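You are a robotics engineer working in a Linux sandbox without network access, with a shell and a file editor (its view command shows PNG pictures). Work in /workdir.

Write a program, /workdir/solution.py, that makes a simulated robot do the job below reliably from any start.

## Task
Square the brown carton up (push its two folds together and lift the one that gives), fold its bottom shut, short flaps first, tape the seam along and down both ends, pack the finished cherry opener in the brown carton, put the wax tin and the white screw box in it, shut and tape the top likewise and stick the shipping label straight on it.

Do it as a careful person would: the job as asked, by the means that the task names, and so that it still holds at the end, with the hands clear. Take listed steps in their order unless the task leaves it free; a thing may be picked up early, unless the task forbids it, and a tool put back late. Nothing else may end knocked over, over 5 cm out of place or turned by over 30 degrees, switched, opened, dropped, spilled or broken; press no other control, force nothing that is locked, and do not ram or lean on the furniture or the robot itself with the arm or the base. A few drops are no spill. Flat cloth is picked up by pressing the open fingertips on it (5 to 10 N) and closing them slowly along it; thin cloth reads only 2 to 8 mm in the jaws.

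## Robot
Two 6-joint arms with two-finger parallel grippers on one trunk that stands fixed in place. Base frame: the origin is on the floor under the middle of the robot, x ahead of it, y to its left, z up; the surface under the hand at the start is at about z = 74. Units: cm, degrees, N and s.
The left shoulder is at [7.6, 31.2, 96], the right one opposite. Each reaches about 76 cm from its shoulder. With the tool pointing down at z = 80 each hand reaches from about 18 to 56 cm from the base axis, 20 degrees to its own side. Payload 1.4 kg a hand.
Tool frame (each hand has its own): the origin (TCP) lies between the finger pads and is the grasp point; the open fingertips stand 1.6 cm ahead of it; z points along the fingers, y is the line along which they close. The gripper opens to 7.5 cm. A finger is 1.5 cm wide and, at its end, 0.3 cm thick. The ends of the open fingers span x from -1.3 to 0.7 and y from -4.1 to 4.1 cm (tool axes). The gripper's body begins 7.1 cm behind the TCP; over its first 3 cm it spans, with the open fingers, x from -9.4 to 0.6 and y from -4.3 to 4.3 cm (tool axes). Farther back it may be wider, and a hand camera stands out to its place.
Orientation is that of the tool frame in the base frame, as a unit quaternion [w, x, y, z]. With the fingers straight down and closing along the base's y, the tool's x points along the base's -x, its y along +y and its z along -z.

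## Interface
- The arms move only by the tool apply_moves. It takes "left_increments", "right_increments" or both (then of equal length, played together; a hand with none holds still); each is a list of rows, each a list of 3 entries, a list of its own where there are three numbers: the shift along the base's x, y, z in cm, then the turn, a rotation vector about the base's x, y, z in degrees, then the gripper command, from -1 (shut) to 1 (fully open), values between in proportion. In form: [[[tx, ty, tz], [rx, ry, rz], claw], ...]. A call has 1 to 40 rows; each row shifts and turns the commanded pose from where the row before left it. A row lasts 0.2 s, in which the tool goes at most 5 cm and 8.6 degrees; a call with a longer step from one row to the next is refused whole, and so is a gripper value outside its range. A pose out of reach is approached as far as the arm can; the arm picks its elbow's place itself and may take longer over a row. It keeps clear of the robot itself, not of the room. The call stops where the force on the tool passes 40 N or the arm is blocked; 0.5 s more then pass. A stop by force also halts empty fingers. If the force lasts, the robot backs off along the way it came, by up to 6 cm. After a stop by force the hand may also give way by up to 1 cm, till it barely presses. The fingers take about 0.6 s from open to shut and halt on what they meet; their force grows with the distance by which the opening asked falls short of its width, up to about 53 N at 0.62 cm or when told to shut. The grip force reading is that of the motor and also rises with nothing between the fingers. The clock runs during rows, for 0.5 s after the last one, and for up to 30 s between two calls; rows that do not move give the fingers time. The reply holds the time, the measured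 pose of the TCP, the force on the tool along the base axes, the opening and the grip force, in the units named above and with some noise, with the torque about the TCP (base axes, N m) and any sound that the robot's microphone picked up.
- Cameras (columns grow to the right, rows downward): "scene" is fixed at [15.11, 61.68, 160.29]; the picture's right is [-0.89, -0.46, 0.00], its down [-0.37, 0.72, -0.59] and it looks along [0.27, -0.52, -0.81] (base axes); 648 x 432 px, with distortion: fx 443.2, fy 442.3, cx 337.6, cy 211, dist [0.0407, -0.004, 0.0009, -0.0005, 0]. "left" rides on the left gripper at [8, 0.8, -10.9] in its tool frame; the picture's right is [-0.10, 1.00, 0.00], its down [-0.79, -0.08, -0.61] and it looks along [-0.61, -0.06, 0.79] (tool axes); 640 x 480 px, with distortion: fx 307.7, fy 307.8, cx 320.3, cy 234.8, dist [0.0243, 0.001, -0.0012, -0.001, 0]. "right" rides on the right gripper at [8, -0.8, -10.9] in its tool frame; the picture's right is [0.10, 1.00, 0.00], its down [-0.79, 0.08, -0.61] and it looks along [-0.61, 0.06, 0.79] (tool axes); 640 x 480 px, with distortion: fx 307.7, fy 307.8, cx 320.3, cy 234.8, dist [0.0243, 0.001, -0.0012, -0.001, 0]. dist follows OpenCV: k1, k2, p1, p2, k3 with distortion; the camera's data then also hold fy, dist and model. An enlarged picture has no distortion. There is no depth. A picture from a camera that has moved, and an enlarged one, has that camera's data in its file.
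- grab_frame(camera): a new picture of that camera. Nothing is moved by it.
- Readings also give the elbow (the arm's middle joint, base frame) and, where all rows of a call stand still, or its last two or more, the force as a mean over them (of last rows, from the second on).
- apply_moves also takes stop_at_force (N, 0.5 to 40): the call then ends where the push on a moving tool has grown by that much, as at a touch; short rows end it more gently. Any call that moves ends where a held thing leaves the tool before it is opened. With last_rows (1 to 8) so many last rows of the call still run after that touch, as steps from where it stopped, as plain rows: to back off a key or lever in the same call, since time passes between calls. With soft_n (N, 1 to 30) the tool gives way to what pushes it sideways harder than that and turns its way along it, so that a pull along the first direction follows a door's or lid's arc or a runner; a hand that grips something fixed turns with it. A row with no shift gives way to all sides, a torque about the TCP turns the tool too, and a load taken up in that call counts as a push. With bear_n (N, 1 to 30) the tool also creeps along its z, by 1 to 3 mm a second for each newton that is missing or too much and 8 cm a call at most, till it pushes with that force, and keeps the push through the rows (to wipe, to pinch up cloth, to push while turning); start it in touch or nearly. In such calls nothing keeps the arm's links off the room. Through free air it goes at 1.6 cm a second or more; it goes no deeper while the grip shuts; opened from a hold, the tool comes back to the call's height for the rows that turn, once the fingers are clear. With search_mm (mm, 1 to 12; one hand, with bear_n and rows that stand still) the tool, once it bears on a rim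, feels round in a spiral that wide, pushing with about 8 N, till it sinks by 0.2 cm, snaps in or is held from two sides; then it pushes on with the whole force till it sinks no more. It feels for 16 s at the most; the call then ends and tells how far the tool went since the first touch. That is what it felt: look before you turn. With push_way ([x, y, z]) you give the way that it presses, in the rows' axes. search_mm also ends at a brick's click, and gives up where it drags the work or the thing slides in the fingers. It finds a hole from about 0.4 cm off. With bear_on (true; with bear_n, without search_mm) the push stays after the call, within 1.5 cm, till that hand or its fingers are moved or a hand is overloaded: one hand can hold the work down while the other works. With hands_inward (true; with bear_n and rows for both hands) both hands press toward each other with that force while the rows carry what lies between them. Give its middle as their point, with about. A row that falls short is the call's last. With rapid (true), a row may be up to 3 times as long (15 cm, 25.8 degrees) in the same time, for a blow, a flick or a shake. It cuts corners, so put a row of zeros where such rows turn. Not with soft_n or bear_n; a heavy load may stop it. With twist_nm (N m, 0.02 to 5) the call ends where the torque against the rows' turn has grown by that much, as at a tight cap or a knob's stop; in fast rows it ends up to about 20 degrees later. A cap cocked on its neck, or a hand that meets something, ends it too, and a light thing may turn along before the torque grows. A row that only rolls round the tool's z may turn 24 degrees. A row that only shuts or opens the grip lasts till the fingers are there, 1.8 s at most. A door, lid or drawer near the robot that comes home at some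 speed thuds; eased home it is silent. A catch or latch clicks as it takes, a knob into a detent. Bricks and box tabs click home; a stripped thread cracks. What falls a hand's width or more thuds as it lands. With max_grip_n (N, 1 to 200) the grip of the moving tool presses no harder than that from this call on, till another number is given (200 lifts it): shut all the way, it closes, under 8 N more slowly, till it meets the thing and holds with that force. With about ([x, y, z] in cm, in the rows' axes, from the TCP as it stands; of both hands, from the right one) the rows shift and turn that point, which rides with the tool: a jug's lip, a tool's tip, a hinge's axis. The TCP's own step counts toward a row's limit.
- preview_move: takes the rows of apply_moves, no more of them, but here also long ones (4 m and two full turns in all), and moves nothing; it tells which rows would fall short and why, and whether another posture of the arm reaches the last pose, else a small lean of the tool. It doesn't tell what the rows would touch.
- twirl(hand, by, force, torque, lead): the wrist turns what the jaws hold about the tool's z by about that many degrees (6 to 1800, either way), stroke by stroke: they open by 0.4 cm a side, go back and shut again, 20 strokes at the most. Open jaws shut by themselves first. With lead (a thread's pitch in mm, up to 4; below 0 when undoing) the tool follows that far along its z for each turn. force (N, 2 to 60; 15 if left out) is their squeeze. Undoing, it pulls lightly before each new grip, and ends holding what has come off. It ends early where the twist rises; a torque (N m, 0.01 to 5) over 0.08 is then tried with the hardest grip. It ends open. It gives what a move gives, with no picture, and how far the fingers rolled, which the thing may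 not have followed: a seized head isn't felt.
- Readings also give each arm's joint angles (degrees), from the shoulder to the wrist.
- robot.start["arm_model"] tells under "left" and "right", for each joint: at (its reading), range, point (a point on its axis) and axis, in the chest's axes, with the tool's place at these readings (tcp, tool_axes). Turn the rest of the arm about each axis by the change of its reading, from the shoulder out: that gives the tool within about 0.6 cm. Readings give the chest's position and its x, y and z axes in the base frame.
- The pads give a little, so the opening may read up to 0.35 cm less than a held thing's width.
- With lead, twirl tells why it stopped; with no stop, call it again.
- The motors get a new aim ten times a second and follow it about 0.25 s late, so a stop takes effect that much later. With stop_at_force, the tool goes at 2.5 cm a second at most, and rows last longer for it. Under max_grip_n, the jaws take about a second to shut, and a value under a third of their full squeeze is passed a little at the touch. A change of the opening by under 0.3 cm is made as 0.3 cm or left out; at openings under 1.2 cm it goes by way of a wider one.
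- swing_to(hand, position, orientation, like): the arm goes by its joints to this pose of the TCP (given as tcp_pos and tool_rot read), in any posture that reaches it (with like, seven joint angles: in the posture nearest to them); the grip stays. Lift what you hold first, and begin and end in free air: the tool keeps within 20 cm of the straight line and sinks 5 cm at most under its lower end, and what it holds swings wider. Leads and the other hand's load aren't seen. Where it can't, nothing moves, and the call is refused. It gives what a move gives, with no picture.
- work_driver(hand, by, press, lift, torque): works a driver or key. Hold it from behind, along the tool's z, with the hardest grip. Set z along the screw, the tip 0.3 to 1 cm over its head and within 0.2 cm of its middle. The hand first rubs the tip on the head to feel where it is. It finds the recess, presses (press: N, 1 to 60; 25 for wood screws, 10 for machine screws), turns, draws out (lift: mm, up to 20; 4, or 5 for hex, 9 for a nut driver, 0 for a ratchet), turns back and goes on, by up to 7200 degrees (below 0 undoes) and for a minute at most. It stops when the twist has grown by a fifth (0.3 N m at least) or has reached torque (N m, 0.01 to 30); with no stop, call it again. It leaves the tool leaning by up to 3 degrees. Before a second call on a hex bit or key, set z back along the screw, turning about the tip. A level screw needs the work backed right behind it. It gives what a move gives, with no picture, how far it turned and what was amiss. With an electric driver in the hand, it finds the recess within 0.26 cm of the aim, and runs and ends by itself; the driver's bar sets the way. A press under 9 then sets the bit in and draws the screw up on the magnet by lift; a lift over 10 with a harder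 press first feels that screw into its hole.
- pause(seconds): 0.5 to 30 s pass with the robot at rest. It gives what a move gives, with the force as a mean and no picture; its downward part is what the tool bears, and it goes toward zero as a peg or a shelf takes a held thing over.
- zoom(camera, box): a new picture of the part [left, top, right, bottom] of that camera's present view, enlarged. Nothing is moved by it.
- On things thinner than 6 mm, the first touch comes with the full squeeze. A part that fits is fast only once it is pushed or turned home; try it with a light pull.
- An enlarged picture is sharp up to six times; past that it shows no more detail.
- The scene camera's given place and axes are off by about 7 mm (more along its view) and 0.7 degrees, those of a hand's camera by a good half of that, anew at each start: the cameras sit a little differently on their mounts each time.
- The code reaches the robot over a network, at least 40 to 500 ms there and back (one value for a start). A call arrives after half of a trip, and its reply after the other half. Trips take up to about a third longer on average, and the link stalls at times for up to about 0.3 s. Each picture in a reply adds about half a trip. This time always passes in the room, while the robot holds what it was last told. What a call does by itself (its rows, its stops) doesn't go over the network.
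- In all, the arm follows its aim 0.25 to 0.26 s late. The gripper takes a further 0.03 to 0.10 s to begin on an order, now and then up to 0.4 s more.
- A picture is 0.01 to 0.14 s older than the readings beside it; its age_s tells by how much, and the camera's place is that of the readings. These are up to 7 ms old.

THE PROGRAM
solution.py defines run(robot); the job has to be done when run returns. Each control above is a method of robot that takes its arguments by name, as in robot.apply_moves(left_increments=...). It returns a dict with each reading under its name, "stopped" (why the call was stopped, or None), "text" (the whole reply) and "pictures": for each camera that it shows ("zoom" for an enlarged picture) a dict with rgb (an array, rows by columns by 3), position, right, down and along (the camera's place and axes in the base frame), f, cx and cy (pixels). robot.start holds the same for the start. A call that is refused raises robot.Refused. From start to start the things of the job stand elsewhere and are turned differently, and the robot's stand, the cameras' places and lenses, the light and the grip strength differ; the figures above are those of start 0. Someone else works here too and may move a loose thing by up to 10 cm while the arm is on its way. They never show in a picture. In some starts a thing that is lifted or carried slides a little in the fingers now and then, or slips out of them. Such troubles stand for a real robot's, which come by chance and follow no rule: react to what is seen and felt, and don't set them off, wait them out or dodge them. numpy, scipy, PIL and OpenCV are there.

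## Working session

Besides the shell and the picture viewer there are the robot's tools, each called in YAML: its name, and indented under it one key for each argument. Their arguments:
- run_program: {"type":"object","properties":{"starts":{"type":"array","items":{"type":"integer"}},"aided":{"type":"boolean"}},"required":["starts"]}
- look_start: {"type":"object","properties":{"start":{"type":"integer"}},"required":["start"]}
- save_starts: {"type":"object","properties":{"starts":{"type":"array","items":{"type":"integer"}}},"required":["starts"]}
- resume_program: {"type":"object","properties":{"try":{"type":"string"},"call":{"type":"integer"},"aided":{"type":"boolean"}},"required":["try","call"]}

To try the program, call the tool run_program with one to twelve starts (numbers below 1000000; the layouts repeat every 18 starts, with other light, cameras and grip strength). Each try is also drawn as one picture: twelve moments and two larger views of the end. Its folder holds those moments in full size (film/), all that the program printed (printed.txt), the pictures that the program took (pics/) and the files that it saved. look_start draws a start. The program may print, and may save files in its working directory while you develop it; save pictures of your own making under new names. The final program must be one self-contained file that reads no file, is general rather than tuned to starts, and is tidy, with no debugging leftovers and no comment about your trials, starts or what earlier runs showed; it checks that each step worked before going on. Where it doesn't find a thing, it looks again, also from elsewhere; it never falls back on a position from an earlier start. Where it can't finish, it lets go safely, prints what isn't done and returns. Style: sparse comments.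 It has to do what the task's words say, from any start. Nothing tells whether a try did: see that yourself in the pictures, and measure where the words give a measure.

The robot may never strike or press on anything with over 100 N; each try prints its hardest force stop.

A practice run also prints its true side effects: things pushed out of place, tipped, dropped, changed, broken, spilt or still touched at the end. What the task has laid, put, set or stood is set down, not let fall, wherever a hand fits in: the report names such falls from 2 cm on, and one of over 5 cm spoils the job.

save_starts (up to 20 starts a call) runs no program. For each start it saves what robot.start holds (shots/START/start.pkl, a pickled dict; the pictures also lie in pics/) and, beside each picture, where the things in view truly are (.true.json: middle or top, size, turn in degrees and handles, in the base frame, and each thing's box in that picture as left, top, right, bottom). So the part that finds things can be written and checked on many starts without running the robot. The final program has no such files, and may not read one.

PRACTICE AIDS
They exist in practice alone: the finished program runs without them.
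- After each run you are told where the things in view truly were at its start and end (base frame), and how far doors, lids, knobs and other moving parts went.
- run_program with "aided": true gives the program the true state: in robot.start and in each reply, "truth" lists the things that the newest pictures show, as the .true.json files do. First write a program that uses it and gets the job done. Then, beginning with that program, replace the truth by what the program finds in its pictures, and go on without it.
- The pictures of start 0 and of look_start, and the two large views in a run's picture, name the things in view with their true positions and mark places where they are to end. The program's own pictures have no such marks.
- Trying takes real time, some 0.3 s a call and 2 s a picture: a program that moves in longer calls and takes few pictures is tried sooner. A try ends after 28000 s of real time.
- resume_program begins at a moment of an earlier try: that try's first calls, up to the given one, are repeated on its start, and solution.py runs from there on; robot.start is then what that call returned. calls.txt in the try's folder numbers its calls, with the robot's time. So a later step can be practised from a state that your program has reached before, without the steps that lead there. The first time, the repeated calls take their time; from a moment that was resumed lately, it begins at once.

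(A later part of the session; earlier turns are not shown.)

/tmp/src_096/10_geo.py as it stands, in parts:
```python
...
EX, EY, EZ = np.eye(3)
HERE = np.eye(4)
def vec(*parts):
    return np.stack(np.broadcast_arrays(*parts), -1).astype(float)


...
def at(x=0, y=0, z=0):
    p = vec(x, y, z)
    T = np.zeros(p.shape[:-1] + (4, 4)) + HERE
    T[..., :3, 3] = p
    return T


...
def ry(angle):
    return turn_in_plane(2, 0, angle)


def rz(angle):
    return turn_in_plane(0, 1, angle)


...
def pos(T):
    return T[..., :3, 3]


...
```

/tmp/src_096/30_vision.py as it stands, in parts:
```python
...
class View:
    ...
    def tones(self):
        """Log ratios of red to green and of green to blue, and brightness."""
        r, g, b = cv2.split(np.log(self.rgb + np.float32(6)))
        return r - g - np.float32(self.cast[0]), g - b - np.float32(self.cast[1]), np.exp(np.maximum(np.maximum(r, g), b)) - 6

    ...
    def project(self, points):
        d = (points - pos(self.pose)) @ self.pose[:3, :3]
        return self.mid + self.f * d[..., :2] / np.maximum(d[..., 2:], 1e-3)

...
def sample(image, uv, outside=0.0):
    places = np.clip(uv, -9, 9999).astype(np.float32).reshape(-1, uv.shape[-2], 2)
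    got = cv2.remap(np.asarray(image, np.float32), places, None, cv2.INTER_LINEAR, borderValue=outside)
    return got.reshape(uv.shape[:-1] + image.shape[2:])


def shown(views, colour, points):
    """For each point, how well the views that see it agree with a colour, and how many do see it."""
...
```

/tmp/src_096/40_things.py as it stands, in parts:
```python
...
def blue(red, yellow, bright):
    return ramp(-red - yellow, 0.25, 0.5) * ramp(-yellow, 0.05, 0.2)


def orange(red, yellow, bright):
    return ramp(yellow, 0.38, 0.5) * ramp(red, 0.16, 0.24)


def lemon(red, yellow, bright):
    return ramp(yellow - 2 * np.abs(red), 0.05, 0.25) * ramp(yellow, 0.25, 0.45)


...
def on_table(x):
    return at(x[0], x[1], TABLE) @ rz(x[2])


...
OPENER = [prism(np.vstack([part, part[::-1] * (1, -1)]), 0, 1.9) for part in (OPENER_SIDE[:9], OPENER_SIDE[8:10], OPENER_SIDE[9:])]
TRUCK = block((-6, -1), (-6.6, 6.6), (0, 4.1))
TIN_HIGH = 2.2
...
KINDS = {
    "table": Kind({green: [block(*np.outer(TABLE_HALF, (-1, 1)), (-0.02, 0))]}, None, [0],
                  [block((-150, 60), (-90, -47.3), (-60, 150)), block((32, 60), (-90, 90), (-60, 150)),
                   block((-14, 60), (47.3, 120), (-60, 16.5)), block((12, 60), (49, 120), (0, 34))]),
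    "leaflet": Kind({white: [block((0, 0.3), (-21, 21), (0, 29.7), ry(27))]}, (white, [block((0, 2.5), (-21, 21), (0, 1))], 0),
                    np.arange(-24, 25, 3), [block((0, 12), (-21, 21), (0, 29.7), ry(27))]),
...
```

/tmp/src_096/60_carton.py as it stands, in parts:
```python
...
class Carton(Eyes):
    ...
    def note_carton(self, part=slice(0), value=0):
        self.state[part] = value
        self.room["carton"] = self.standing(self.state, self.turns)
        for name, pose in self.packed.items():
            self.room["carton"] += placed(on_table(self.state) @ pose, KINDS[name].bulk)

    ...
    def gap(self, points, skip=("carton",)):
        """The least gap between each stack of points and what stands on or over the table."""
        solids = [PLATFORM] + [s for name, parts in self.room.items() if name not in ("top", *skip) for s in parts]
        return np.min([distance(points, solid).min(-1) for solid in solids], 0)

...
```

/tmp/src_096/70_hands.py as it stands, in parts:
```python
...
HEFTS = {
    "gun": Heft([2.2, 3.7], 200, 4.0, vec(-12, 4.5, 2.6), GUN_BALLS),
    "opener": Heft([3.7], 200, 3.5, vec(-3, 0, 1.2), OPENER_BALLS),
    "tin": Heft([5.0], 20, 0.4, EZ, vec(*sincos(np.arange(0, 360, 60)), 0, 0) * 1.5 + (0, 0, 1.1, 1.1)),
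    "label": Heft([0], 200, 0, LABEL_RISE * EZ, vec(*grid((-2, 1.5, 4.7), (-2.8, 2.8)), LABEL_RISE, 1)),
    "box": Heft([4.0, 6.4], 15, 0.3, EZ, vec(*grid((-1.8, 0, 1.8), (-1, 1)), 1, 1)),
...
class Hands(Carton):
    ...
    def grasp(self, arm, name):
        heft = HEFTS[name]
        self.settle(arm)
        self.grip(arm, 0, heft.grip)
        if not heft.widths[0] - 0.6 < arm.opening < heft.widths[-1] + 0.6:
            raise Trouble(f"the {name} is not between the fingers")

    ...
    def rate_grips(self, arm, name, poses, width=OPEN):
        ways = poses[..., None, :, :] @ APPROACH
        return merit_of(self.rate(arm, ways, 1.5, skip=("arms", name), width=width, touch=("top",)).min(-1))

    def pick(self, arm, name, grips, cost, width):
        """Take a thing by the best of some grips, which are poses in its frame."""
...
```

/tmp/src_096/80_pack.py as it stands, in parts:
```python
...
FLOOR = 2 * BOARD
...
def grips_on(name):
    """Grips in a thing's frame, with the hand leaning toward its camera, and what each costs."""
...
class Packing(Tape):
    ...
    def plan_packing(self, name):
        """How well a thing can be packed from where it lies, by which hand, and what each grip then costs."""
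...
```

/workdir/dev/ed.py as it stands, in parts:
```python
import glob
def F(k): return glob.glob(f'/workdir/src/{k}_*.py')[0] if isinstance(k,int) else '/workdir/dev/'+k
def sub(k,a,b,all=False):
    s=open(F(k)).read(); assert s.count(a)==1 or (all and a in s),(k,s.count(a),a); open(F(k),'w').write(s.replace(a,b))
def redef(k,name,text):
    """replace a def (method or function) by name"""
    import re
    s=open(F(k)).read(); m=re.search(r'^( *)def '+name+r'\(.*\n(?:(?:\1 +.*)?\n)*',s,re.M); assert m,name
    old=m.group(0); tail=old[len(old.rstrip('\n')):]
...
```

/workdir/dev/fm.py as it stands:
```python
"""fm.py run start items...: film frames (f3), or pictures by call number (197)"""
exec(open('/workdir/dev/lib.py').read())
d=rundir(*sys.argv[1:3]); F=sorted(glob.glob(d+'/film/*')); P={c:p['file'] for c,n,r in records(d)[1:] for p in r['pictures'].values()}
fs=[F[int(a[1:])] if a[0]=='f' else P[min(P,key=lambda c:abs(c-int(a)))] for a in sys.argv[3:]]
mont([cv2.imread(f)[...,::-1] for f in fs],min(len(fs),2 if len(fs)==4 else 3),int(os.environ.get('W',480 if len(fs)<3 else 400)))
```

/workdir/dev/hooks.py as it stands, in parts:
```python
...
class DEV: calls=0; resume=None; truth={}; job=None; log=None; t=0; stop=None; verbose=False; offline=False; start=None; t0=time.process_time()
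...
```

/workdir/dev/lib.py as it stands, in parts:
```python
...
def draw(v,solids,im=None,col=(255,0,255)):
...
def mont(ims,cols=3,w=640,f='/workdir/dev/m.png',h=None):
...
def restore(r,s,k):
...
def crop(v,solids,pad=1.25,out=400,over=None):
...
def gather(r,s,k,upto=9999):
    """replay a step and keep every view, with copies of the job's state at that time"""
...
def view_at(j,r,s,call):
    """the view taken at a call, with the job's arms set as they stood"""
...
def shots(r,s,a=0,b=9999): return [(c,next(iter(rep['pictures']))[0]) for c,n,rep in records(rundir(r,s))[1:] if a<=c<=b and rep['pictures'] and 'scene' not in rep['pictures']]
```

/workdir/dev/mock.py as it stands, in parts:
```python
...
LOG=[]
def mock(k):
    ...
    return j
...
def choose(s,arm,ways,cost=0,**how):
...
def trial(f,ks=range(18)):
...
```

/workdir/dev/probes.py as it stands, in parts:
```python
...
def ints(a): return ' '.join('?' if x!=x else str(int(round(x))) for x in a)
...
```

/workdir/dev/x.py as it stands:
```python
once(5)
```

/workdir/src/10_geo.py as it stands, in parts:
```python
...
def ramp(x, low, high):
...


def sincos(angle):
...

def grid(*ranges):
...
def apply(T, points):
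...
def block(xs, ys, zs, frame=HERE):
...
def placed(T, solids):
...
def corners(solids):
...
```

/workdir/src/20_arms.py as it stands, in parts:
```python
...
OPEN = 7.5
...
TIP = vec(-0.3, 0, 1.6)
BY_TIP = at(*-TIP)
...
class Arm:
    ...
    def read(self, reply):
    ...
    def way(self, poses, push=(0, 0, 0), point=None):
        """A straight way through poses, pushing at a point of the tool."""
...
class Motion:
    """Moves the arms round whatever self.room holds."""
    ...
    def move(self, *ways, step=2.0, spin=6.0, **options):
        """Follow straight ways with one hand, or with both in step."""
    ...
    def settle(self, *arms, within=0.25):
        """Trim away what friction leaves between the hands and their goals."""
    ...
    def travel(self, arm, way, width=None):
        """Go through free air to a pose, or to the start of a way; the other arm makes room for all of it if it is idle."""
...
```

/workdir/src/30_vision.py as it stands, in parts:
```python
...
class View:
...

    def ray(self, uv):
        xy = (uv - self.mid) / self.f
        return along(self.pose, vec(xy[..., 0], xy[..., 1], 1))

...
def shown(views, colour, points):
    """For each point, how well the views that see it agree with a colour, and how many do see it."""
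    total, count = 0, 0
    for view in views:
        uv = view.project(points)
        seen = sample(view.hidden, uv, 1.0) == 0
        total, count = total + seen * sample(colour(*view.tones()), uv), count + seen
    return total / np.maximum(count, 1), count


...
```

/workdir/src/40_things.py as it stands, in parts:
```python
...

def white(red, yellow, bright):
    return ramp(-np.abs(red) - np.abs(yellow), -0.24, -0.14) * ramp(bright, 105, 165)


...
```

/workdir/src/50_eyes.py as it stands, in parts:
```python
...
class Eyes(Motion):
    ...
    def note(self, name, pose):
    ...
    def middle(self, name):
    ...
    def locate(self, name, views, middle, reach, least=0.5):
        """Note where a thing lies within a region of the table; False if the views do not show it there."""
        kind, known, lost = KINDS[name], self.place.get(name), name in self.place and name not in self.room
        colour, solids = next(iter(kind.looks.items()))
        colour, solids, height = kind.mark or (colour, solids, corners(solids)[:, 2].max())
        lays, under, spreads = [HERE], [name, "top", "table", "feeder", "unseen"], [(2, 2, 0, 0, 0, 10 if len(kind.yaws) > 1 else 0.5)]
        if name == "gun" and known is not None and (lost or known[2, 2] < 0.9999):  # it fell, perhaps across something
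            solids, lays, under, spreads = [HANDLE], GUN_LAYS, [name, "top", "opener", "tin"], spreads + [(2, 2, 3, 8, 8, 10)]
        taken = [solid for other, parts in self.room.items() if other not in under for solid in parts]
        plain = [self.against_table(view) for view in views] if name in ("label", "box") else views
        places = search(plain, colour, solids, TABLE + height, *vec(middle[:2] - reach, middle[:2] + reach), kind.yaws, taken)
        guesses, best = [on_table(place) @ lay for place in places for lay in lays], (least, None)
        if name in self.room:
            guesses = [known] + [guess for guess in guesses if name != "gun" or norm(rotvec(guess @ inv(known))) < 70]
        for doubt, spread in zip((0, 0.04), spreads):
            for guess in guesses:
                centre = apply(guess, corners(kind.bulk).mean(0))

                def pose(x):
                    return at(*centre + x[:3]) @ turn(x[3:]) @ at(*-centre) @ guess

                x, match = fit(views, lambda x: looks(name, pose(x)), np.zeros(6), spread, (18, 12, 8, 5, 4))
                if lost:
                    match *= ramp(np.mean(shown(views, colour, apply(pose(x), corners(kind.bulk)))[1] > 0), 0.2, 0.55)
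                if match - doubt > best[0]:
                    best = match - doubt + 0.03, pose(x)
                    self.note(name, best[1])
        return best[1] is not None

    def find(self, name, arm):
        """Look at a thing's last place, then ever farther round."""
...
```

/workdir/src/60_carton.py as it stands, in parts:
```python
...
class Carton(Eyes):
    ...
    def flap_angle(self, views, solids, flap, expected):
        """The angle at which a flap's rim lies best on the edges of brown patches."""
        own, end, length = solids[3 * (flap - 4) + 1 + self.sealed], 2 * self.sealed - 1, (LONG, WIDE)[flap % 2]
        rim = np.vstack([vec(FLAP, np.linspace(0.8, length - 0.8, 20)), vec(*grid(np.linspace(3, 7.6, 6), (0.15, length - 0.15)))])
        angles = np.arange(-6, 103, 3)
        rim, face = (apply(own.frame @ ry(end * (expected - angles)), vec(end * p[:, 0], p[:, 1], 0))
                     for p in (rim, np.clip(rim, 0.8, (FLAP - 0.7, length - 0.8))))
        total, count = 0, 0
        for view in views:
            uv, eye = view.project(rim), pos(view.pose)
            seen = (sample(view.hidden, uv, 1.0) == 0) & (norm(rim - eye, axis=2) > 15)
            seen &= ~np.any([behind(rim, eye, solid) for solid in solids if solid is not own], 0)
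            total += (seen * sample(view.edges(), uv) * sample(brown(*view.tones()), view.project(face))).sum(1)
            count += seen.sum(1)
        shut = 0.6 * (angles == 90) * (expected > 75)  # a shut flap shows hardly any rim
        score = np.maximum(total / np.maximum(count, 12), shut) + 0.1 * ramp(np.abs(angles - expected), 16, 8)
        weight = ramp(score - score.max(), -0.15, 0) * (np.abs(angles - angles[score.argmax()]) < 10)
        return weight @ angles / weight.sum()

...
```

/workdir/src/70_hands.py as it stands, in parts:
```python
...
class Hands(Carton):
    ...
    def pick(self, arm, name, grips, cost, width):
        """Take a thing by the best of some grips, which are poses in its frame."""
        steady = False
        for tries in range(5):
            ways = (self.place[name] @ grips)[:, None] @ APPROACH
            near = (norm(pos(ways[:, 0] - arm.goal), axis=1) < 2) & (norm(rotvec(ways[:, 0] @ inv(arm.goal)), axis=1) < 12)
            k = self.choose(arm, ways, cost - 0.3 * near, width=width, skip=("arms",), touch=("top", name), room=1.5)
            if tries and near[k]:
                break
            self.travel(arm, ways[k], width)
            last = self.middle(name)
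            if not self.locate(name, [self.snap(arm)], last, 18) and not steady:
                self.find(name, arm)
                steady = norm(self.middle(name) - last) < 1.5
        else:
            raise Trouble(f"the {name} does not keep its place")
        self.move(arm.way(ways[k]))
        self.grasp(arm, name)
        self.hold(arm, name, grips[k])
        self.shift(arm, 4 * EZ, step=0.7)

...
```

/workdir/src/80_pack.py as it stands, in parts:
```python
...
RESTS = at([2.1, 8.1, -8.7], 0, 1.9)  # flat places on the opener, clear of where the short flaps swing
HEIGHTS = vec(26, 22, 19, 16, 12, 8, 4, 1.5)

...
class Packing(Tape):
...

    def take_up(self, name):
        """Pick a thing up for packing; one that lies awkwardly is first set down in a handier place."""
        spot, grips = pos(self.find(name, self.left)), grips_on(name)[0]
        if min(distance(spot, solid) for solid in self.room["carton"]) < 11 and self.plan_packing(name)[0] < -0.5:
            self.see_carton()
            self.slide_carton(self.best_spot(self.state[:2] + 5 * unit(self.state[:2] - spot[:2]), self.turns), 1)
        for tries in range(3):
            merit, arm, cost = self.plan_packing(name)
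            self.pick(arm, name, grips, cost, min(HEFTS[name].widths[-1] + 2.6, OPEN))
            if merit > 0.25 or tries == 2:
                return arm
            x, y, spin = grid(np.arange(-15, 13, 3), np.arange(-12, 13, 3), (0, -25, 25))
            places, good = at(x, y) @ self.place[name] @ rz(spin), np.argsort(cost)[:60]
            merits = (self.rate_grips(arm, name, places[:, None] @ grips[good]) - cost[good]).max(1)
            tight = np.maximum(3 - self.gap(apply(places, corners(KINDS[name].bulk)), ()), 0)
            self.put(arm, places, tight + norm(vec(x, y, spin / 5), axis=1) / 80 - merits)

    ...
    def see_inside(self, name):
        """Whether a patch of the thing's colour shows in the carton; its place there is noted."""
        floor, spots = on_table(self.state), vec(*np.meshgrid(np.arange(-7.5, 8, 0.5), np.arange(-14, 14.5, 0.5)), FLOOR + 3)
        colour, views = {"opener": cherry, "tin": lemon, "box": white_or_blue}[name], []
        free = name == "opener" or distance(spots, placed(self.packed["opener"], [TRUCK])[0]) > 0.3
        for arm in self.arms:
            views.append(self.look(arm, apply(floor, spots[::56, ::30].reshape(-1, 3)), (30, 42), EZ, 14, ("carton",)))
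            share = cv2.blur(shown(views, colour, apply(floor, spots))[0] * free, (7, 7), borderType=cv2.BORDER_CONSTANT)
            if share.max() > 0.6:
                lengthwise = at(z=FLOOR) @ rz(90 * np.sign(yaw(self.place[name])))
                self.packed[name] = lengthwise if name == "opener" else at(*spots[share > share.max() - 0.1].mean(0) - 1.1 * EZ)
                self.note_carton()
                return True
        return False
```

View /workdir/dev/m.png

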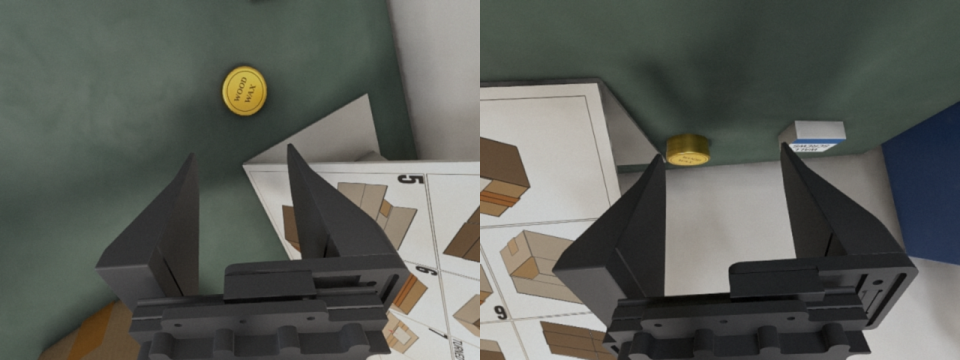

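```bash
cd /workdir && sed -n '/== 7/,/== 10/p' runs/096_start114/printed.txt | cut -c1-190; cat dev/tx.py; dev/py dev/tx.py 96 114 362 369 l; grep -n "#2[789][0-9]\|#30[0-9]" runs/096_start113/printed.txt | cut -c1-150; dev/py dev/fm.py 96 114 363 365 372
```

```text
== 7 pack the opener #347 t851 cpu31
#351 see k-1 [40. 0.5 -0.1] 88 0 1 1 -1 d [0.1 0. -0.3] m0.95/1 | e [0.1 -0. 0.3] 88 0 1 1 0 tilt 90
#362 see k-1 [37.2 0.5 -1.1] 88 0 1 2 0 d [0.2 0.5 -1.1] m0.96/1 | e [0.1 0.1 0.4] 88 0 2 1 0 tilt 90
#364 locate opener -0.1,0.5,1
#366 locate opener -0.8,0.4,0
#367 stopped in row 5 (left hand): the force on the tool passed its limit a send<move<pick<<lambda>
#367 !! stopped in row 5 (left hand): the force on the tool passed its limit at 40 N (the readings are from after the stop); the commanded pose is now the measured one move<pick<take_up<pack
#375 see k-1 [37.2 0.6 -1. ] 88 0 1 2 0 d [0. 0.1 0.1] m0.94/1 | e [0.1 0.2 0.5] 88 0 2 1 0 tilt 90
#377 locate opener -0.2,0.5,1
#379 locate opener -0.8,0.3,0
#383 picked opener l t0 y0 w3.8 0 0 3 [-0.3 -0. -0.7]
#387 see k-1 [37.2 0.6 -1.6] 87 0 1 2 0 d [0. 0. -0.6] m0.97/1 | e [0.1 0.2 -0. ] 88 0 2 1 0 tilt 90
#388 load l [0. -0. 0.6] [0.1 1. 0.1] m0.83
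#404 packed [0. 0. 0.7] -90 [0.3 -1.2 2.8] yaw 92 tilt 0 age 0
== 8 put the tin in #405 t964 cpu35
#407 locate tin -0.1,0.7,0
#409 locate tin -0.0,0.6,0
#414 picked tin l t0 y-104 w4.88 0 0 2 [-0.2 0. -0.7]
#418 see k-1 [37.1 0.5 -1.1] 87 0 1 2 0 d [-0.1 -0.1 0.5] m1.00/1 | e [0. 0.1 0.4] 88 -1 2 1 0 tilt 90
#436 !! the tin is not in the carton pack
#441 packed [0.5 -3. 2.6] 0 [0. -2.4 3.7] yaw -5 tilt 0 age 0
== 9 put the screw box in #442 t1036 cpu37
#444 locate box -0.2,0.6,0
#446 locate box -0.0,0.4,1
#450 picked box l t48 y180 w3.98 -1 0 1 [-0.2 -0.1 -0.9]
#454 see k-1 [37.1 0.1 -1.1] 87 -1 1 2 0 d [-0.1 -0.3 -0. ] m0.92/1 | e [-0. -0.2 0.4] 88 -1 ? 1 -2 tilt 90
#468 packed [0.8 -3.5 2.6] 0 [0.3 -3. 5.8] yaw -89 tilt 0 age 0
== 10 fold the top's short flaps #469 t1092 cpu39
"""tx.py run start from to: replies"""
exec(open('/workdir/dev/lib.py').read())
np.set_printoptions(precision=1)
r,s,a,b=sys.argv[1:5]
for c,n,rep in records(rundir(r,s)):
    if int(a)<=c<=int(b) and n!='grab_frame':
        print(c,n[:5],f"t{rep['t']:.0f}",*[f"{h[0]} {np.array(rep[h+'_tcp_pos'])} q {ints(rep[h+'_joint angles'])} lag {ints(joints(k,S)[0]-joints(k,at(*rep[h+'_tcp_pos'])@turn(np.degrees(Rotation.from_quat(np.roll(rep[h+'_tool_rot'],-1)).as_rotvec())))[0])} F {ints(rep[h+'_force'])} o{rep[h+'_opening']} g{rep[h+'_grip_force']:.0f} |" for h,k,S in zip(('left','right'),(1,-1),rep.get('sent',[HERE]*2)) if len(sys.argv)<6 or h[0]==sys.argv[5]],rep['stopped'] or '',rep.get('heard',''))
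363 apply t882 l [35.5 33.3 95.5] q 13 -2 0 118 57 109 -86 lag -1 1 -1 1 0 -1 F -1 0 2 o7.47 g0 |  
365 apply t887 l [33.8 38.1 83.7] q -14 22 0 113 46 91 -14 lag 0 0 0 0 0 -1 F 0 -1 0 o6.28 g0 |  
367 apply t890 l [33.5 38.1 79.5] q -14 26 0 118 36 91 -14 lag 0 2 1 -4 -1 0 F 1 -1 1 o6.28 g0 | stopped in row 5 (left hand): the force on the tool passed its limit at 40 N (the readings are from after the stop); the commanded pose is now the measured one 
368 apply t891 l [33.5 38.1 79.5] q -14 26 0 118 36 91 -14 lag 0 0 0 0 0 0 F 0 0 0 o7.47 g0 |  
369 apply t893 l [34.3 36.8 82.8] q -11 22 0 114 44 91 -12 lag 0 -1 0 1 0 0 F 1 1 -3 o7.47 g0 |  
37:#284 locate gun -9.5,-5.9,-54
38:#292 see k1 [41.7 4.1 -0.2] 90 90 90 93 90 d [0.5 -0. 0. ] m0.93/1 | e [0.4 0.3 -0.5] 90 91 97 91 97 tilt 90
39:#292 tape TTTTTTTTT TTTTTTTTT
40:#292 !! the tape gun is not back in its place tape_seam
41:#303 see k1 [41.8 4.1 -0.1] 90 90 90 90 90 d [0. -0. 0.1] m0.93/1 | e [0.4 0.3 -0.4] 90 91 97 91 97 tilt 90
42:#303 tape TTTTTTTTT TTTTTTTTT
43:#305 locate gun -0.1,0.4,1
44:#307 locate gun -0.4,-0.2,-0
```

View /workdir/dev/m.png

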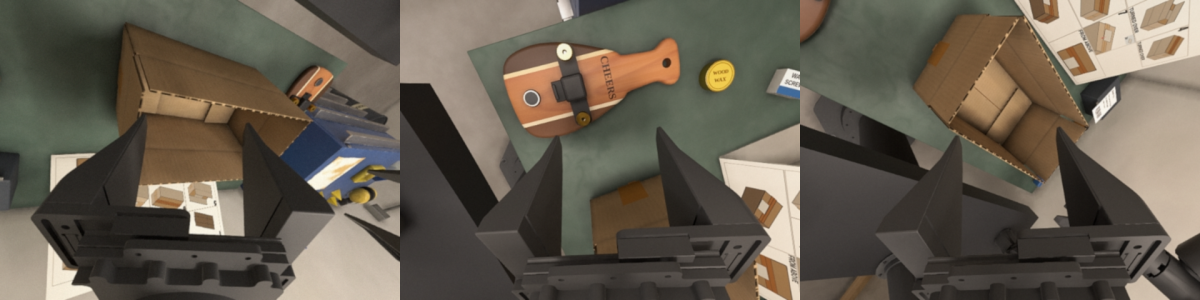

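```bash
cd /workdir; cat > dev/t5.py <<'E'
exec(open('/workdir/dev/lib.py').read())
j=restore(96,114,7); ims=[]
for c in (364,366,379,388):
    v=view_at(j,96,114,c); t=DEV.truth['finished cherry opener']; P=j.G@on_table((*t['centre'][:2],t['yaw']))@rz(180); print(c,t,pos(inv(P)@j.left.pose))
    ims.append(draw(v,placed(P,[TRUCK]),draw(v,placed(P,OPENER)),(0,255,0)) if c!=364 else crop(v,placed(P,[TRUCK]),out=640,over=[]))
mont(ims,2,560)
E
dev/py dev/t5.py
```

```text
364 {'name': 'finished cherry opener', 'centre': [37.4, 37.4, 76.0], 'size': [28.0, 14.6, 4.1], 'yaw': 177.0, 'tilt': 0, 'foot_top_z': [74.0, 78.1], 'handles': [[34.0, 37.5, 77.2]], 'call': 364} [-1.7 -4.  21.2]
366 {'name': 'finished cherry opener', 'centre': [37.4, 37.4, 76.0], 'size': [28.0, 14.6, 4.1], 'yaw': 177.0, 'tilt': 0, 'foot_top_z': [74.0, 78.1], 'handles': [[34.0, 37.5, 77.2]], 'call': 366} [-3.9  0.8  9.5]
379 {'name': 'finished cherry opener', 'centre': [37.4, 37.4, 76.0], 'size': [28.0, 14.6, 4.1], 'yaw': 177.0, 'tilt': 0, 'foot_top_z': [74.0, 78.1], 'handles': [[34.0, 37.5, 77.2]], 'call': 379} [-3.8  0.3  9.7]
388 {'name': 'finished cherry opener', 'centre': [37.1, 37.4, 79.3], 'size': [28.0, 14.6, 4.1], 'yaw': 177.0, 'tilt': 1, 'foot_top_z': [77.0, 81.5], 'handles': [[33.6, 37.6, 80.5]], 'call': 388} [-4.3  0.3  6.9]
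```

View /workdir/dev/m.png

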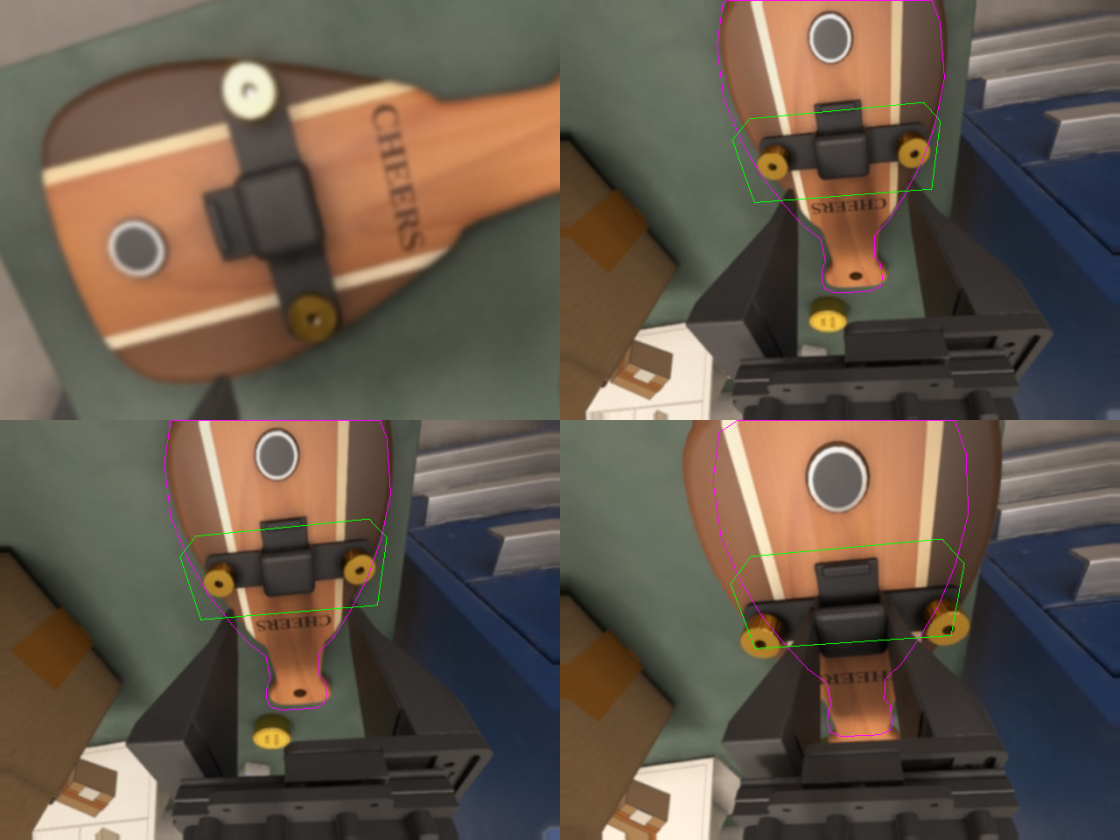

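```bash
cd /workdir && cat > dev/t5.py <<'E'
exec(open('/workdir/dev/lib.py').read())
j=restore(96,114,9); ims=[]
for c,_ in shots(96,114,425,441):
    v=view_at(j,96,114,c); S=placed(on_table(j.state),[block((-8,8),(-15,15),(0,4))]); ims.append(crop(v,S,over=[])); uv=v.project(apply(on_table(j.state),vec(0,-2.4,4.8))[None]); print(c,[sample(t,uv) for t in v.tones()])
j,V=gather(96,113,5,284); v=V[284]; print(j.room.keys()); ims.append(draw(v,j.room['gun']))
M=[]; old=fit
def fit(*a,**k): x=old(*a,**k); M.append((x[0].round(1),round(x[1],2))); return x
j.locate('gun',[v],j.middle('gun'),30); print(M); ims.append(draw(v,j.room['gun']))
ims.append((255*np.dstack([orange(*v.tones()),v.hidden*.5,blue(*v.tones())])).astype(np.uint8))
mont(ims,3,400)
E
dev/py dev/t5.py
```

```text
433 [array([-0.], dtype=float32), array([0.2], dtype=float32), array([253.9], dtype=float32)]
436 [array([-0.], dtype=float32), array([0.2], dtype=float32), array([248.], dtype=float32)]
441 [array([0.1], dtype=float32), array([0.5], dtype=float32), array([213.9], dtype=float32)]
dict_keys(['top', 'carton', 'table', 'leaflet', 'opener', 'tin', 'label', 'box', 'feeder', 'gun'])
#284 locate gun -9.5,-5.9,-54
[(array([0. , 0.2, 0. , 0. , 0. , 0.8]), np.float64(0.81)), (array([-0. , -0.3,  0. ,  0. ,  0. ,  0.9]), np.float64(0.8)), (array([-0.3,  0. ,  0. ,  0. ,  0. ,  0.9]), np.float64(0.87))]
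```

View /workdir/dev/m.png

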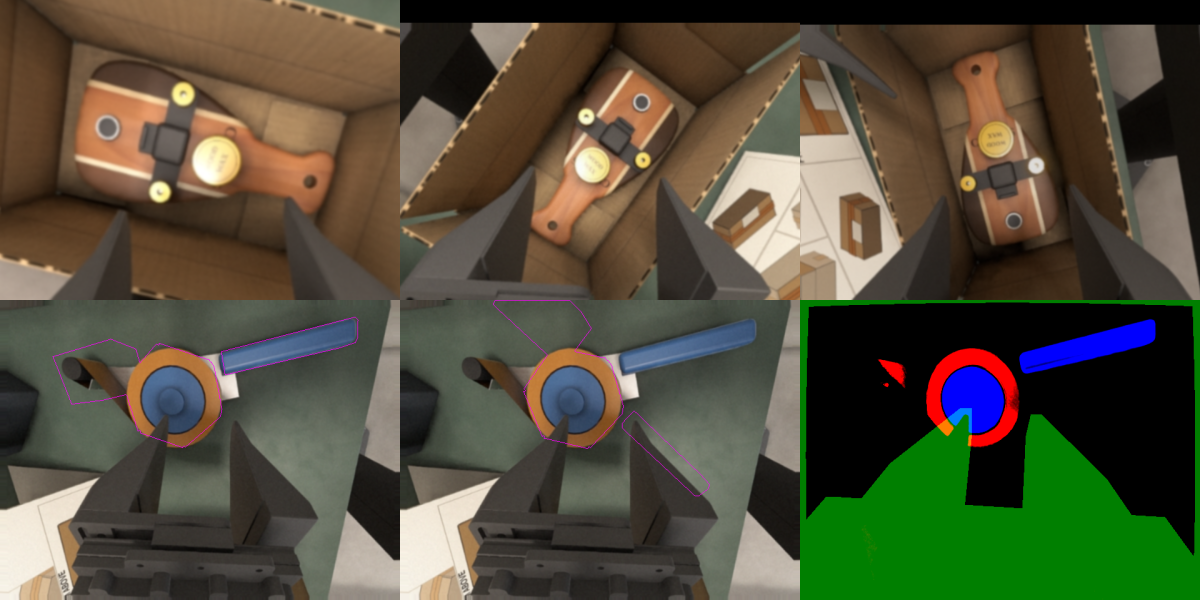

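```bash
cd /workdir && cat > /tmp/e.py <<'E'
exec(open('/workdir/dev/ed.py').read())
sub(30,'''    def ray(self, uv):''','''    def sees(self, points):
        return sample(self.hidden, self.project(points), 1.0) == 0

    def ray(self, uv):''')
sub(30,'''        uv = view.project(points)
        seen = sample(view.hidden, uv, 1.0) == 0
        total, count = total + seen * sample(colour(*view.tones()), uv), count + seen''','''        seen = view.sees(points)
        total, count = total + seen * sample(colour(*view.tones()), view.project(points)), count + seen''')
sub(60,'''            uv, eye = view.project(rim), pos(view.pose)
            seen = (sample(view.hidden, uv, 1.0) == 0) & (norm(rim - eye, axis=2) > 15)
''','''            uv, eye = view.project(rim), pos(view.pose)
            seen = view.sees(rim) & (norm(rim - eye, axis=2) > 15)
''')
sub(40,'''def white(red''','''def lemon_or_glare(red, yellow, bright):
    return np.maximum(lemon(red, yellow, bright), ramp(bright, 205, 235) * ramp(-red, -0.12, -0.06))


def white(red''')
sub(80,'"tin": lemon,','"tin": lemon_or_glare,')
sub(50,'''        guesses, best = [on_table(place) @ lay for place in places for lay in lays], (least, None)''','''        guesses, best = [on_table(place) @ lay for place in places for lay in lays], 0''')
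sub(50,'''        lays, under, spreads = [HERE], [name, "top", "table", "feeder", "unseen"], [(2, 2, 0, 0, 0, 10 if len(kind.yaws) > 1 else 0.5)]
''','''        lays, under = rz([0, 60, 120] if name == "box" else [0]), [name, "top", "table", "feeder", "unseen"]
        spreads = [(2, 2, 0, 0, 0, 10 if len(kind.yaws) > 1 else 0.5)]
''')
sub(50,'''                if lost:
                    match *= ramp(np.mean(shown(views, colour, apply(pose(x), corners(kind.bulk)))[1] > 0), 0.2, 0.55)
                if match - doubt > best[0]:
                    best = match - doubt + 0.03, pose(x)
                    self.note(name, best[1])
        return best[1] is not None
''','''                in_sight = np.any([view.sees(apply(pose(x), corners(kind.bulk))) for view in views], 0).mean()
                match = match * (ramp(in_sight, 0.2, 0.55) if lost else 1) - doubt
                merit = match + 0.3 * in_sight + 0.07 * (guess is known)
                if match > least and merit > best + 0.03:
                    best = merit
                    self.note(name, pose(x))
        return best > 0
''')
sub(70,'''        self.move(arm.way(ways[k]))
        self.grasp(arm, name)''','''        self.move(arm.way(ways[k, 1] @ at(z=[-6, -3.5])))
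        self.settle(arm)
        self.move(arm.way(ways[k, 1]), step=1)
        self.grasp(arm, name)''')
sub(80,'''            self.pick(arm, name, grips, cost, min(HEFTS[name].widths[-1] + 2.6, OPEN))''','''            self.pick(arm, name, grips, cost, BETWEEN_NUTS if name == "opener" else OPEN)''')
sub(80,'''HEIGHTS = vec(''','''BETWEEN_NUTS = 5.6  # the opening that fits between the opener's bracket and its thumb nuts
HEIGHTS = vec(''')
for k in (40,80): sub(k,'TRUCK','BRACKET',all=True)
E
python3 /tmp/e.py; for s in 117 118; do echo $s; sed -n '/== 5/,/== 6/p;/== 12/,/== 13/p' runs/096_start$s/printed.txt | grep "load\|strip\|tape" | cut -c1-140; done; echo; grep -h " strip " runs/08[349]*/printed.txt runs/09[06]*/printed.txt | awk '{printf "%s:%s ", substr($3,1,1), $4}'
```

```text
117
== 5 tape the bottom #172 t376 cpu17
#180 tape _________ _________
#198 !! a pose was out of reach travel<hand_over<bring_gun<tape_seam
#204 load r [0.6 -0.2 -0.2] [0.1 -0.9 0.5] m0.90 roller [-1.8 7.8 16.1] e [-0.3 -1.3 -0.8]
#219 load l [-0. -0.1 -1.3] [0.2 -0.2 -0.3] m0.50 roller [-1.3 18.6 3.7] e [-0.2 -0.1 0.1]
#239 snap send<move<lay_strip<<lambda>
#239 strip left RRRRRRRRR
#242 load l [0.2 -0.2 -0.2] [0.2 -2.7 2.2] m0.88 roller [-13.7 2.7 4.7] e [0.4 -0.7 -0.1]
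#258 load r [-0. 0.2 -1.2] [-0.2 -5.2 -0.6] m0.73 roller [0.4 -19.2 4.6] e [0.2 -0.1 -0.3]
#277 snap send<move<lay_strip<<lambda>
#277 strip right R.RRRRRRRR
#280 load r [-0.2 -0.1 0.3] [-0.5 1.7 -0.2] m1.02 roller [-7.5 -3.9 5.9] e [0.1 -0.7 -0.1]
#289 load l [-0.1 0.2 -0.3] [0.1 -0.6 0.6] m0.74 roller [-1.7 7.7 24. ] e [0.3 -0.6 -0.2]
#311 tape TTTTTTTTT TTTTTTTTT
== 12 tape the top #519 t1103 cpu45
#527 tape _________ _________
#547 load r [0.2 0.1 0. ] [0. -0.7 -0.2] m1.01 roller [-1.4 6.9 37.8] e [0.1 -0.5 -0.5]
#562 load l [-0.5 -0.4 -0.3] [-0. 0.8 0.4] m0.58 roller [-0.5 19. 3.7] e [-0.2 -0.1 0.2]
#596 snap send<move<lay_strip<<lambda>
#596 strip left R.RRRRR....R........R
#599 load l [0.1 0.2 -0.2] [-0.1 -0.8 1.2] m0.74 roller [-8. 0.3 13.5] e [0.1 0.2 0.2]
#615 load r [0.1 0.2 -0.9] [1.2 -0.6 0. ] m0.62 roller [-0.7 -18.9 3.9] e [-0. 0. 0.]
#634 snap send<move<lay_strip<<lambda>
#634 strip right RRRRRRRRR
#637 load r [0. -0.1 0.1] [0. 0.7 -0.7] m1.00 roller [-9.7 -2.4 13.4] e [0.1 -0.7 -0.1]
#648 load l [0.2 0.2 -0.4] [0. -0.7 0.4] m0.82 roller [-3.4 6.3 35. ] e [0.5 -0.3 -0.3]
#672 tape TTTTTTTTT TTTTTTTTT
118
== 5 tape the bottom #182 t398 cpu18
#190 tape _________ _________
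#210 load r [0.2 1.5 -0.5] [-0.4 4.1 -1.8] m0.96 roller [4.9 9.6 25.7] e [0.9 0.4 1.9]
#226 load l [-0.3 -0.1 -0.3] [-0.5 -2. -0.6] m0.58 roller [-0.8 19.1 3.9] e [0.7 -0. 0. ]
#254 snap send<move<lay_strip<<lambda>
#254 strip left RRR......RRR.RR
#257 load l [-0. 0.4 -0.6] [0.1 -2.2 0.1] m0.75 roller [-7.4 10.3 7.5] e [0.9 -0.1 0.6]
#273 load r [-0.1 -0.2 -0.9] [0. -2.7 -0.1] m0.73 roller [0.2 -17.9 4.3] e [-0.3 -0.5 -0.1]
#294 snap send<move<lay_strip<<lambda>
#294 strip right RRRRRRRRR
#297 load r [0.4 0.9 -0.1] [0.7 -0.5 -0.7] m1.07 roller [-19.9 4.9 5.3] e [-0. -0.2 0.3]
#305 !! stopped in row 16 (left hand): the arm was blocked; the commanded pose is now the measured one travel<hand_over<bring_gun<tape_seam
#309 !! stopped in row 7 (left hand): the arm was blocked; the commanded pose is now the measured one travel<hand_over<bring_gun<tape_seam
#313 !! stopped in row 8 (left hand): the arm was blocked; the commanded pose is now the measured one travel<hand_over<bring_gun<tape_seam
#317 !! stopped in row 7 (left hand): the arm was blocked; the commanded pose is now the measured one travel<hand_over<bring_gun<tape_seam
#321 !! stopped in row 7 (left hand): the arm was blocked; the commanded pose is now the measured one travel<hand_over<bring_gun<tape_seam
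#325 !! stopped in row 7 (left hand): the arm was blocked; the commanded pose is now the measured one travel<hand_over<bring_gun<tape_seam

l:RRRR.R.RRRR r:...R.R..RRRRRRR l:RRRR.RRRRR r:R r:RRRRRRRRR l:RRRRRRRRR r:RRRRRRRRR l: l: l: l: l: l: l:RRRRRRRRR r:RRRRRRRRR l:RRRRRRRRR r:RRRRRRRRR l:R.RR.RRRRRR r:RRRRRRRRR l:RRRRRRRRR r:RRRRRRRRR l:RR l:R l:R. l: l: l:RRRRRRRRR r:RRRRRRRRR l:RRRRRRRRR r:RRRRRRRRR l:RRRR.RRRRR r:R..R.RRRRRRR l:R.RRRRRRRR r:RRRRRRRRR l:R.RRRR.RRRR r: r: r: r: r: r: l:RRRR.R.RRRR r:RRRRRRRRR l:R..RRRRRRRR r:RRRRRRRRR l: l: l: l: l: l: l:RRRRRRRRR r:RRRRRRRRR l:R.RRRRRRRR r:RRRRRRRRR l:RRRRRRRRR r:RRRRRRRRR l:RRRRRRRRR r:RRRRRRRRR l:RRRR.RRR.RR r:RRRRRRRRR l:R.RRR.RRRRR r:R.RRRRRRRR l:RRRRRRRRR r:RRRRRRRRR l:RRRRRRRRR r:RRRRRRRRR l:RRRRRRRRR r:RRRRRRRRR l:RRRRRRRRR r:RRRRRRRRR l:RRRRRRRRR r:R.RRRRRRRR l:RRRR.RRRRR r:RRRRRRRRR l:RRRRRRRRR r:RRRRRRRRR l:R.RRR.RRRRR r:RRRRRRRRR l:R.RRR.RRRRR r:RRRRRRRRR l:R..RRRRRRRR r:RRRR.RRR.. l:RRRRRRRRR r:RRRRRRRRR l:R..RRRRRRRR r:RRRRRRRRR l:RRRRRRRRR r:R.RRRRRR.R l: l: l: l: l: l: l:R.RRRRRRRR r:R.RRRRRRRR l:R.R.RRRRRRR r:RRRRRRRRR l:R.RRRRRRRR r: r: l:RRRRRRRRR r:R.RRRRRRRR l:R.RRRRR....R........R r:RRRRRRRRR l:RRR......RRR.RR r:RRRRRRRRR l:R.RR.RRRRRR r: 
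```

```bash
cd /workdir && cat > /tmp/e.py <<'E'
exec(open('/workdir/dev/ed.py').read())
sub(80,'''    def take_up(self, name):''','''    def draw_near(self, arm, name):
        """Drag a small thing that lies too far out for the jaws, by the fingertips on its top."""
        (s, c), pull = sincos(np.arange(-40, 41, 10)[:, None]), vec(0, 0, 4, 8, 8)
        tracks = at(-c * pull, s * pull) @ self.place[name]
        track = tracks[np.argmax(self.gap(apply(tracks, corners(KINDS[name].bulk)), (name,)).clip(max=5).sum(1) + 4 * c[:, 0])]
        askew, tilt, roll, aside = grid(np.arange(-42, 43, 7), np.arange(40, 71, 5), np.arange(-100, 101, 20), (-1, 0, 1))
        hands = at(-0.7, aside, TIN_HIGH + 0.3) @ rz(askew) @ ry(180 - tilt) @ rz(roll) @ BY_TIP
        ways = at(z=[3, 0, 0, 0, 3]) @ at(*pos(track).T) @ hands[:, None]
        way = ways[self.choose(arm, ways, np.abs(aside) / 4, width=0, skip=("arms",), touch=(name,), room=1.5)]
        self.travel(arm, way, 0)
        self.settle(arm)
        self.move(arm.way(way, np.outer([0, 4, 4, 4, 0], -EZ)), step=0.7)
        self.find(name, arm)

    def take_up(self, name):''')
sub(80,'''            merit, arm, cost = self.plan_packing(name)
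            self.pick(''','''            merit, arm, cost = self.plan_packing(name)
            if name != "opener" and spot[0] > 60 and self.rate_grips(arm, name, self.place[name] @ grips).max() < -1:
                self.draw_near(arm, name)
                merit, arm, cost = self.plan_packing(name)
            self.pick(''')
E
python3 /tmp/e.py; cat > dev/t5.py <<'E'
exec(open('/workdir/dev/mock.py').read())
def f(j):
    j.state[:4]=37,0,0,90; j.turns=-1; j.sealed=True; del j.room['opener']; j.packed['opener']=at(z=FLOOR)@rz(-90); j.note_carton()
    for a in j.arms: a.idle=True
    j.note(N,on_table((*P,0))); m,a,c=j.plan_packing(N); LOG.append(f'{N} {P} {a.name} {j.rate_grips(a,N,j.place[N]@grips_on(N)[0]).max():.1f}')
    j.draw_near(a,N); LOG.append(f'{ints(a.q)} {apply(a.goal,TIP)}')
WARN=2
Motion.move=_move
for N,P in (('tin',(77.8,25.3)),('tin',(80,26)),('tin',(82,31)),('box',(83,40)),('box',(80,46))): trial(f,[5])
E
dev/py dev/t5.py; cat dev/x3.py
```

```text
5 tin (77.8, 25.3) left -3.3 draw_near:l1.0(joint@1 q6) 7 57 60 27 -19 -103 [69.8 28.3 85.8] | 11s cpu1
5 tin (80, 26) left -4.7 draw_near:l0.5(top@1) 8 65 45 34 -20 -103 [72.  29.  85.8] | 11s cpu1
5 tin (82, 31) left -8.1 draw_near:l0.7(joint@1 q3) -4 53 58 29 8 101 [70.9 31.4 89.4] | 11s cpu1
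5 box (83, 40) left -11.4 draw_near:l0.1(joint@1 q3) 6 64 44 33 9 -110 [74.1 35.8 86.9] | 11s cpu1
5 box (80, 46) left -7.6 draw_near:l0.6(box@1) 12 56 58 26 4 -105 [71.1 41.8 86.9] | 11s cpu1
# drop the gun in a given lay, then let the job go on
def drop(job,lay,p,arm_stage=LIFTED,high=7):
    job.bring_gun(arm_stage); a=job.left if job.left.load else job.right
    R=job.random; n=6000
    P=on_table((p[0]+R.uniform(-6,6,n),p[1]+R.uniform(-6,6,n),p[2]+R.uniform(-p[3],p[3],n)))@at(z=high+R.uniform(0,8,n))@turn(R.randn(n,3)*10)@at(*-GUN_MIDDLE)@GUN_LAYS[2*lay]
    k=job.choose(a,(P@inv(a.load.pose))[:,None],P[:,2,3]/30,width=OPEN,skip=('arms',)); job.travel(a,P[k]@inv(a.load.pose))
    job.grip(a,OPEN); job.move(a.way(a.goal@at(z=-2)))
    try: job.grip(a,0)
    except Trouble as e: job.back_off(e)
    job.robot.grab_frame(camera='scene'); say('dropped',{k:v for k,v in DEV.truth.get('blue tape gun',{}).items() if k in('centre','yaw','tilt','call')})
def desc(a):
    g=inv(a.load.pose); return f'{a.name[0]}({g[0,3]:.0f} z{ints(g[:3,2]*9)} x{g[0,0]:.0f}) o{a.opening}'
@wrap(Job,'hand_over')
def _(go,s,g,*a): go(); say(f' #{DEV.calls} passed',desc(s.other(g)))
def start(job,k):
    for d in DROPS:
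        drop(job,*d)
        def step():
            if job.gun_stage==ON_TABLE: job.find('gun',job.right); P=job.place['gun']; say('found',apply(P,GUN_MIDDLE+2.9*EZ),P[:3,0],P[:3,2],{k:v for k,v in DEV.truth.get('blue tape gun',{}).items() if k in('centre','yaw','tilt','call')})
            job.bring_gun(FOR_LEFT)
        _attempt(job,k,step)
    job.bring_gun(ON_TABLE); job.find('gun',job.right); say('astray',job.gun_astray())
DEV.start=start
DROPS=[(2,(40,28,0,180),FOR_LEFT),(3,(40,-32,180,60),FOR_RIGHT,10),(0,(40,-32,180,50),FOR_RIGHT),(2,(40,-30,0,180),FOR_RIGHT,22)]
```

```bash
cd /workdir && cat > /tmp/e.py <<'E'
exec(open('/workdir/dev/ed.py').read())
sub(80,'''            if name != "opener" and spot[0] > 60 and self.rate_grips(arm, name, self.place[name] @ grips).max() < -1:''','''            if self.place[name][0, 3] > FAR_OUT and self.rate_grips(arm, name, self.place[name] @ grips).max() < -1:''')
sub(80,'''HEIGHTS = vec(''','''FAR_OUT = 62
HEIGHTS = vec(''')
E
python3 /tmp/e.py; python3 dev/build.py x.py; rm -rf /tmp/src_097; cp -r src /tmp/src_097
```

```text
2221 lines
```

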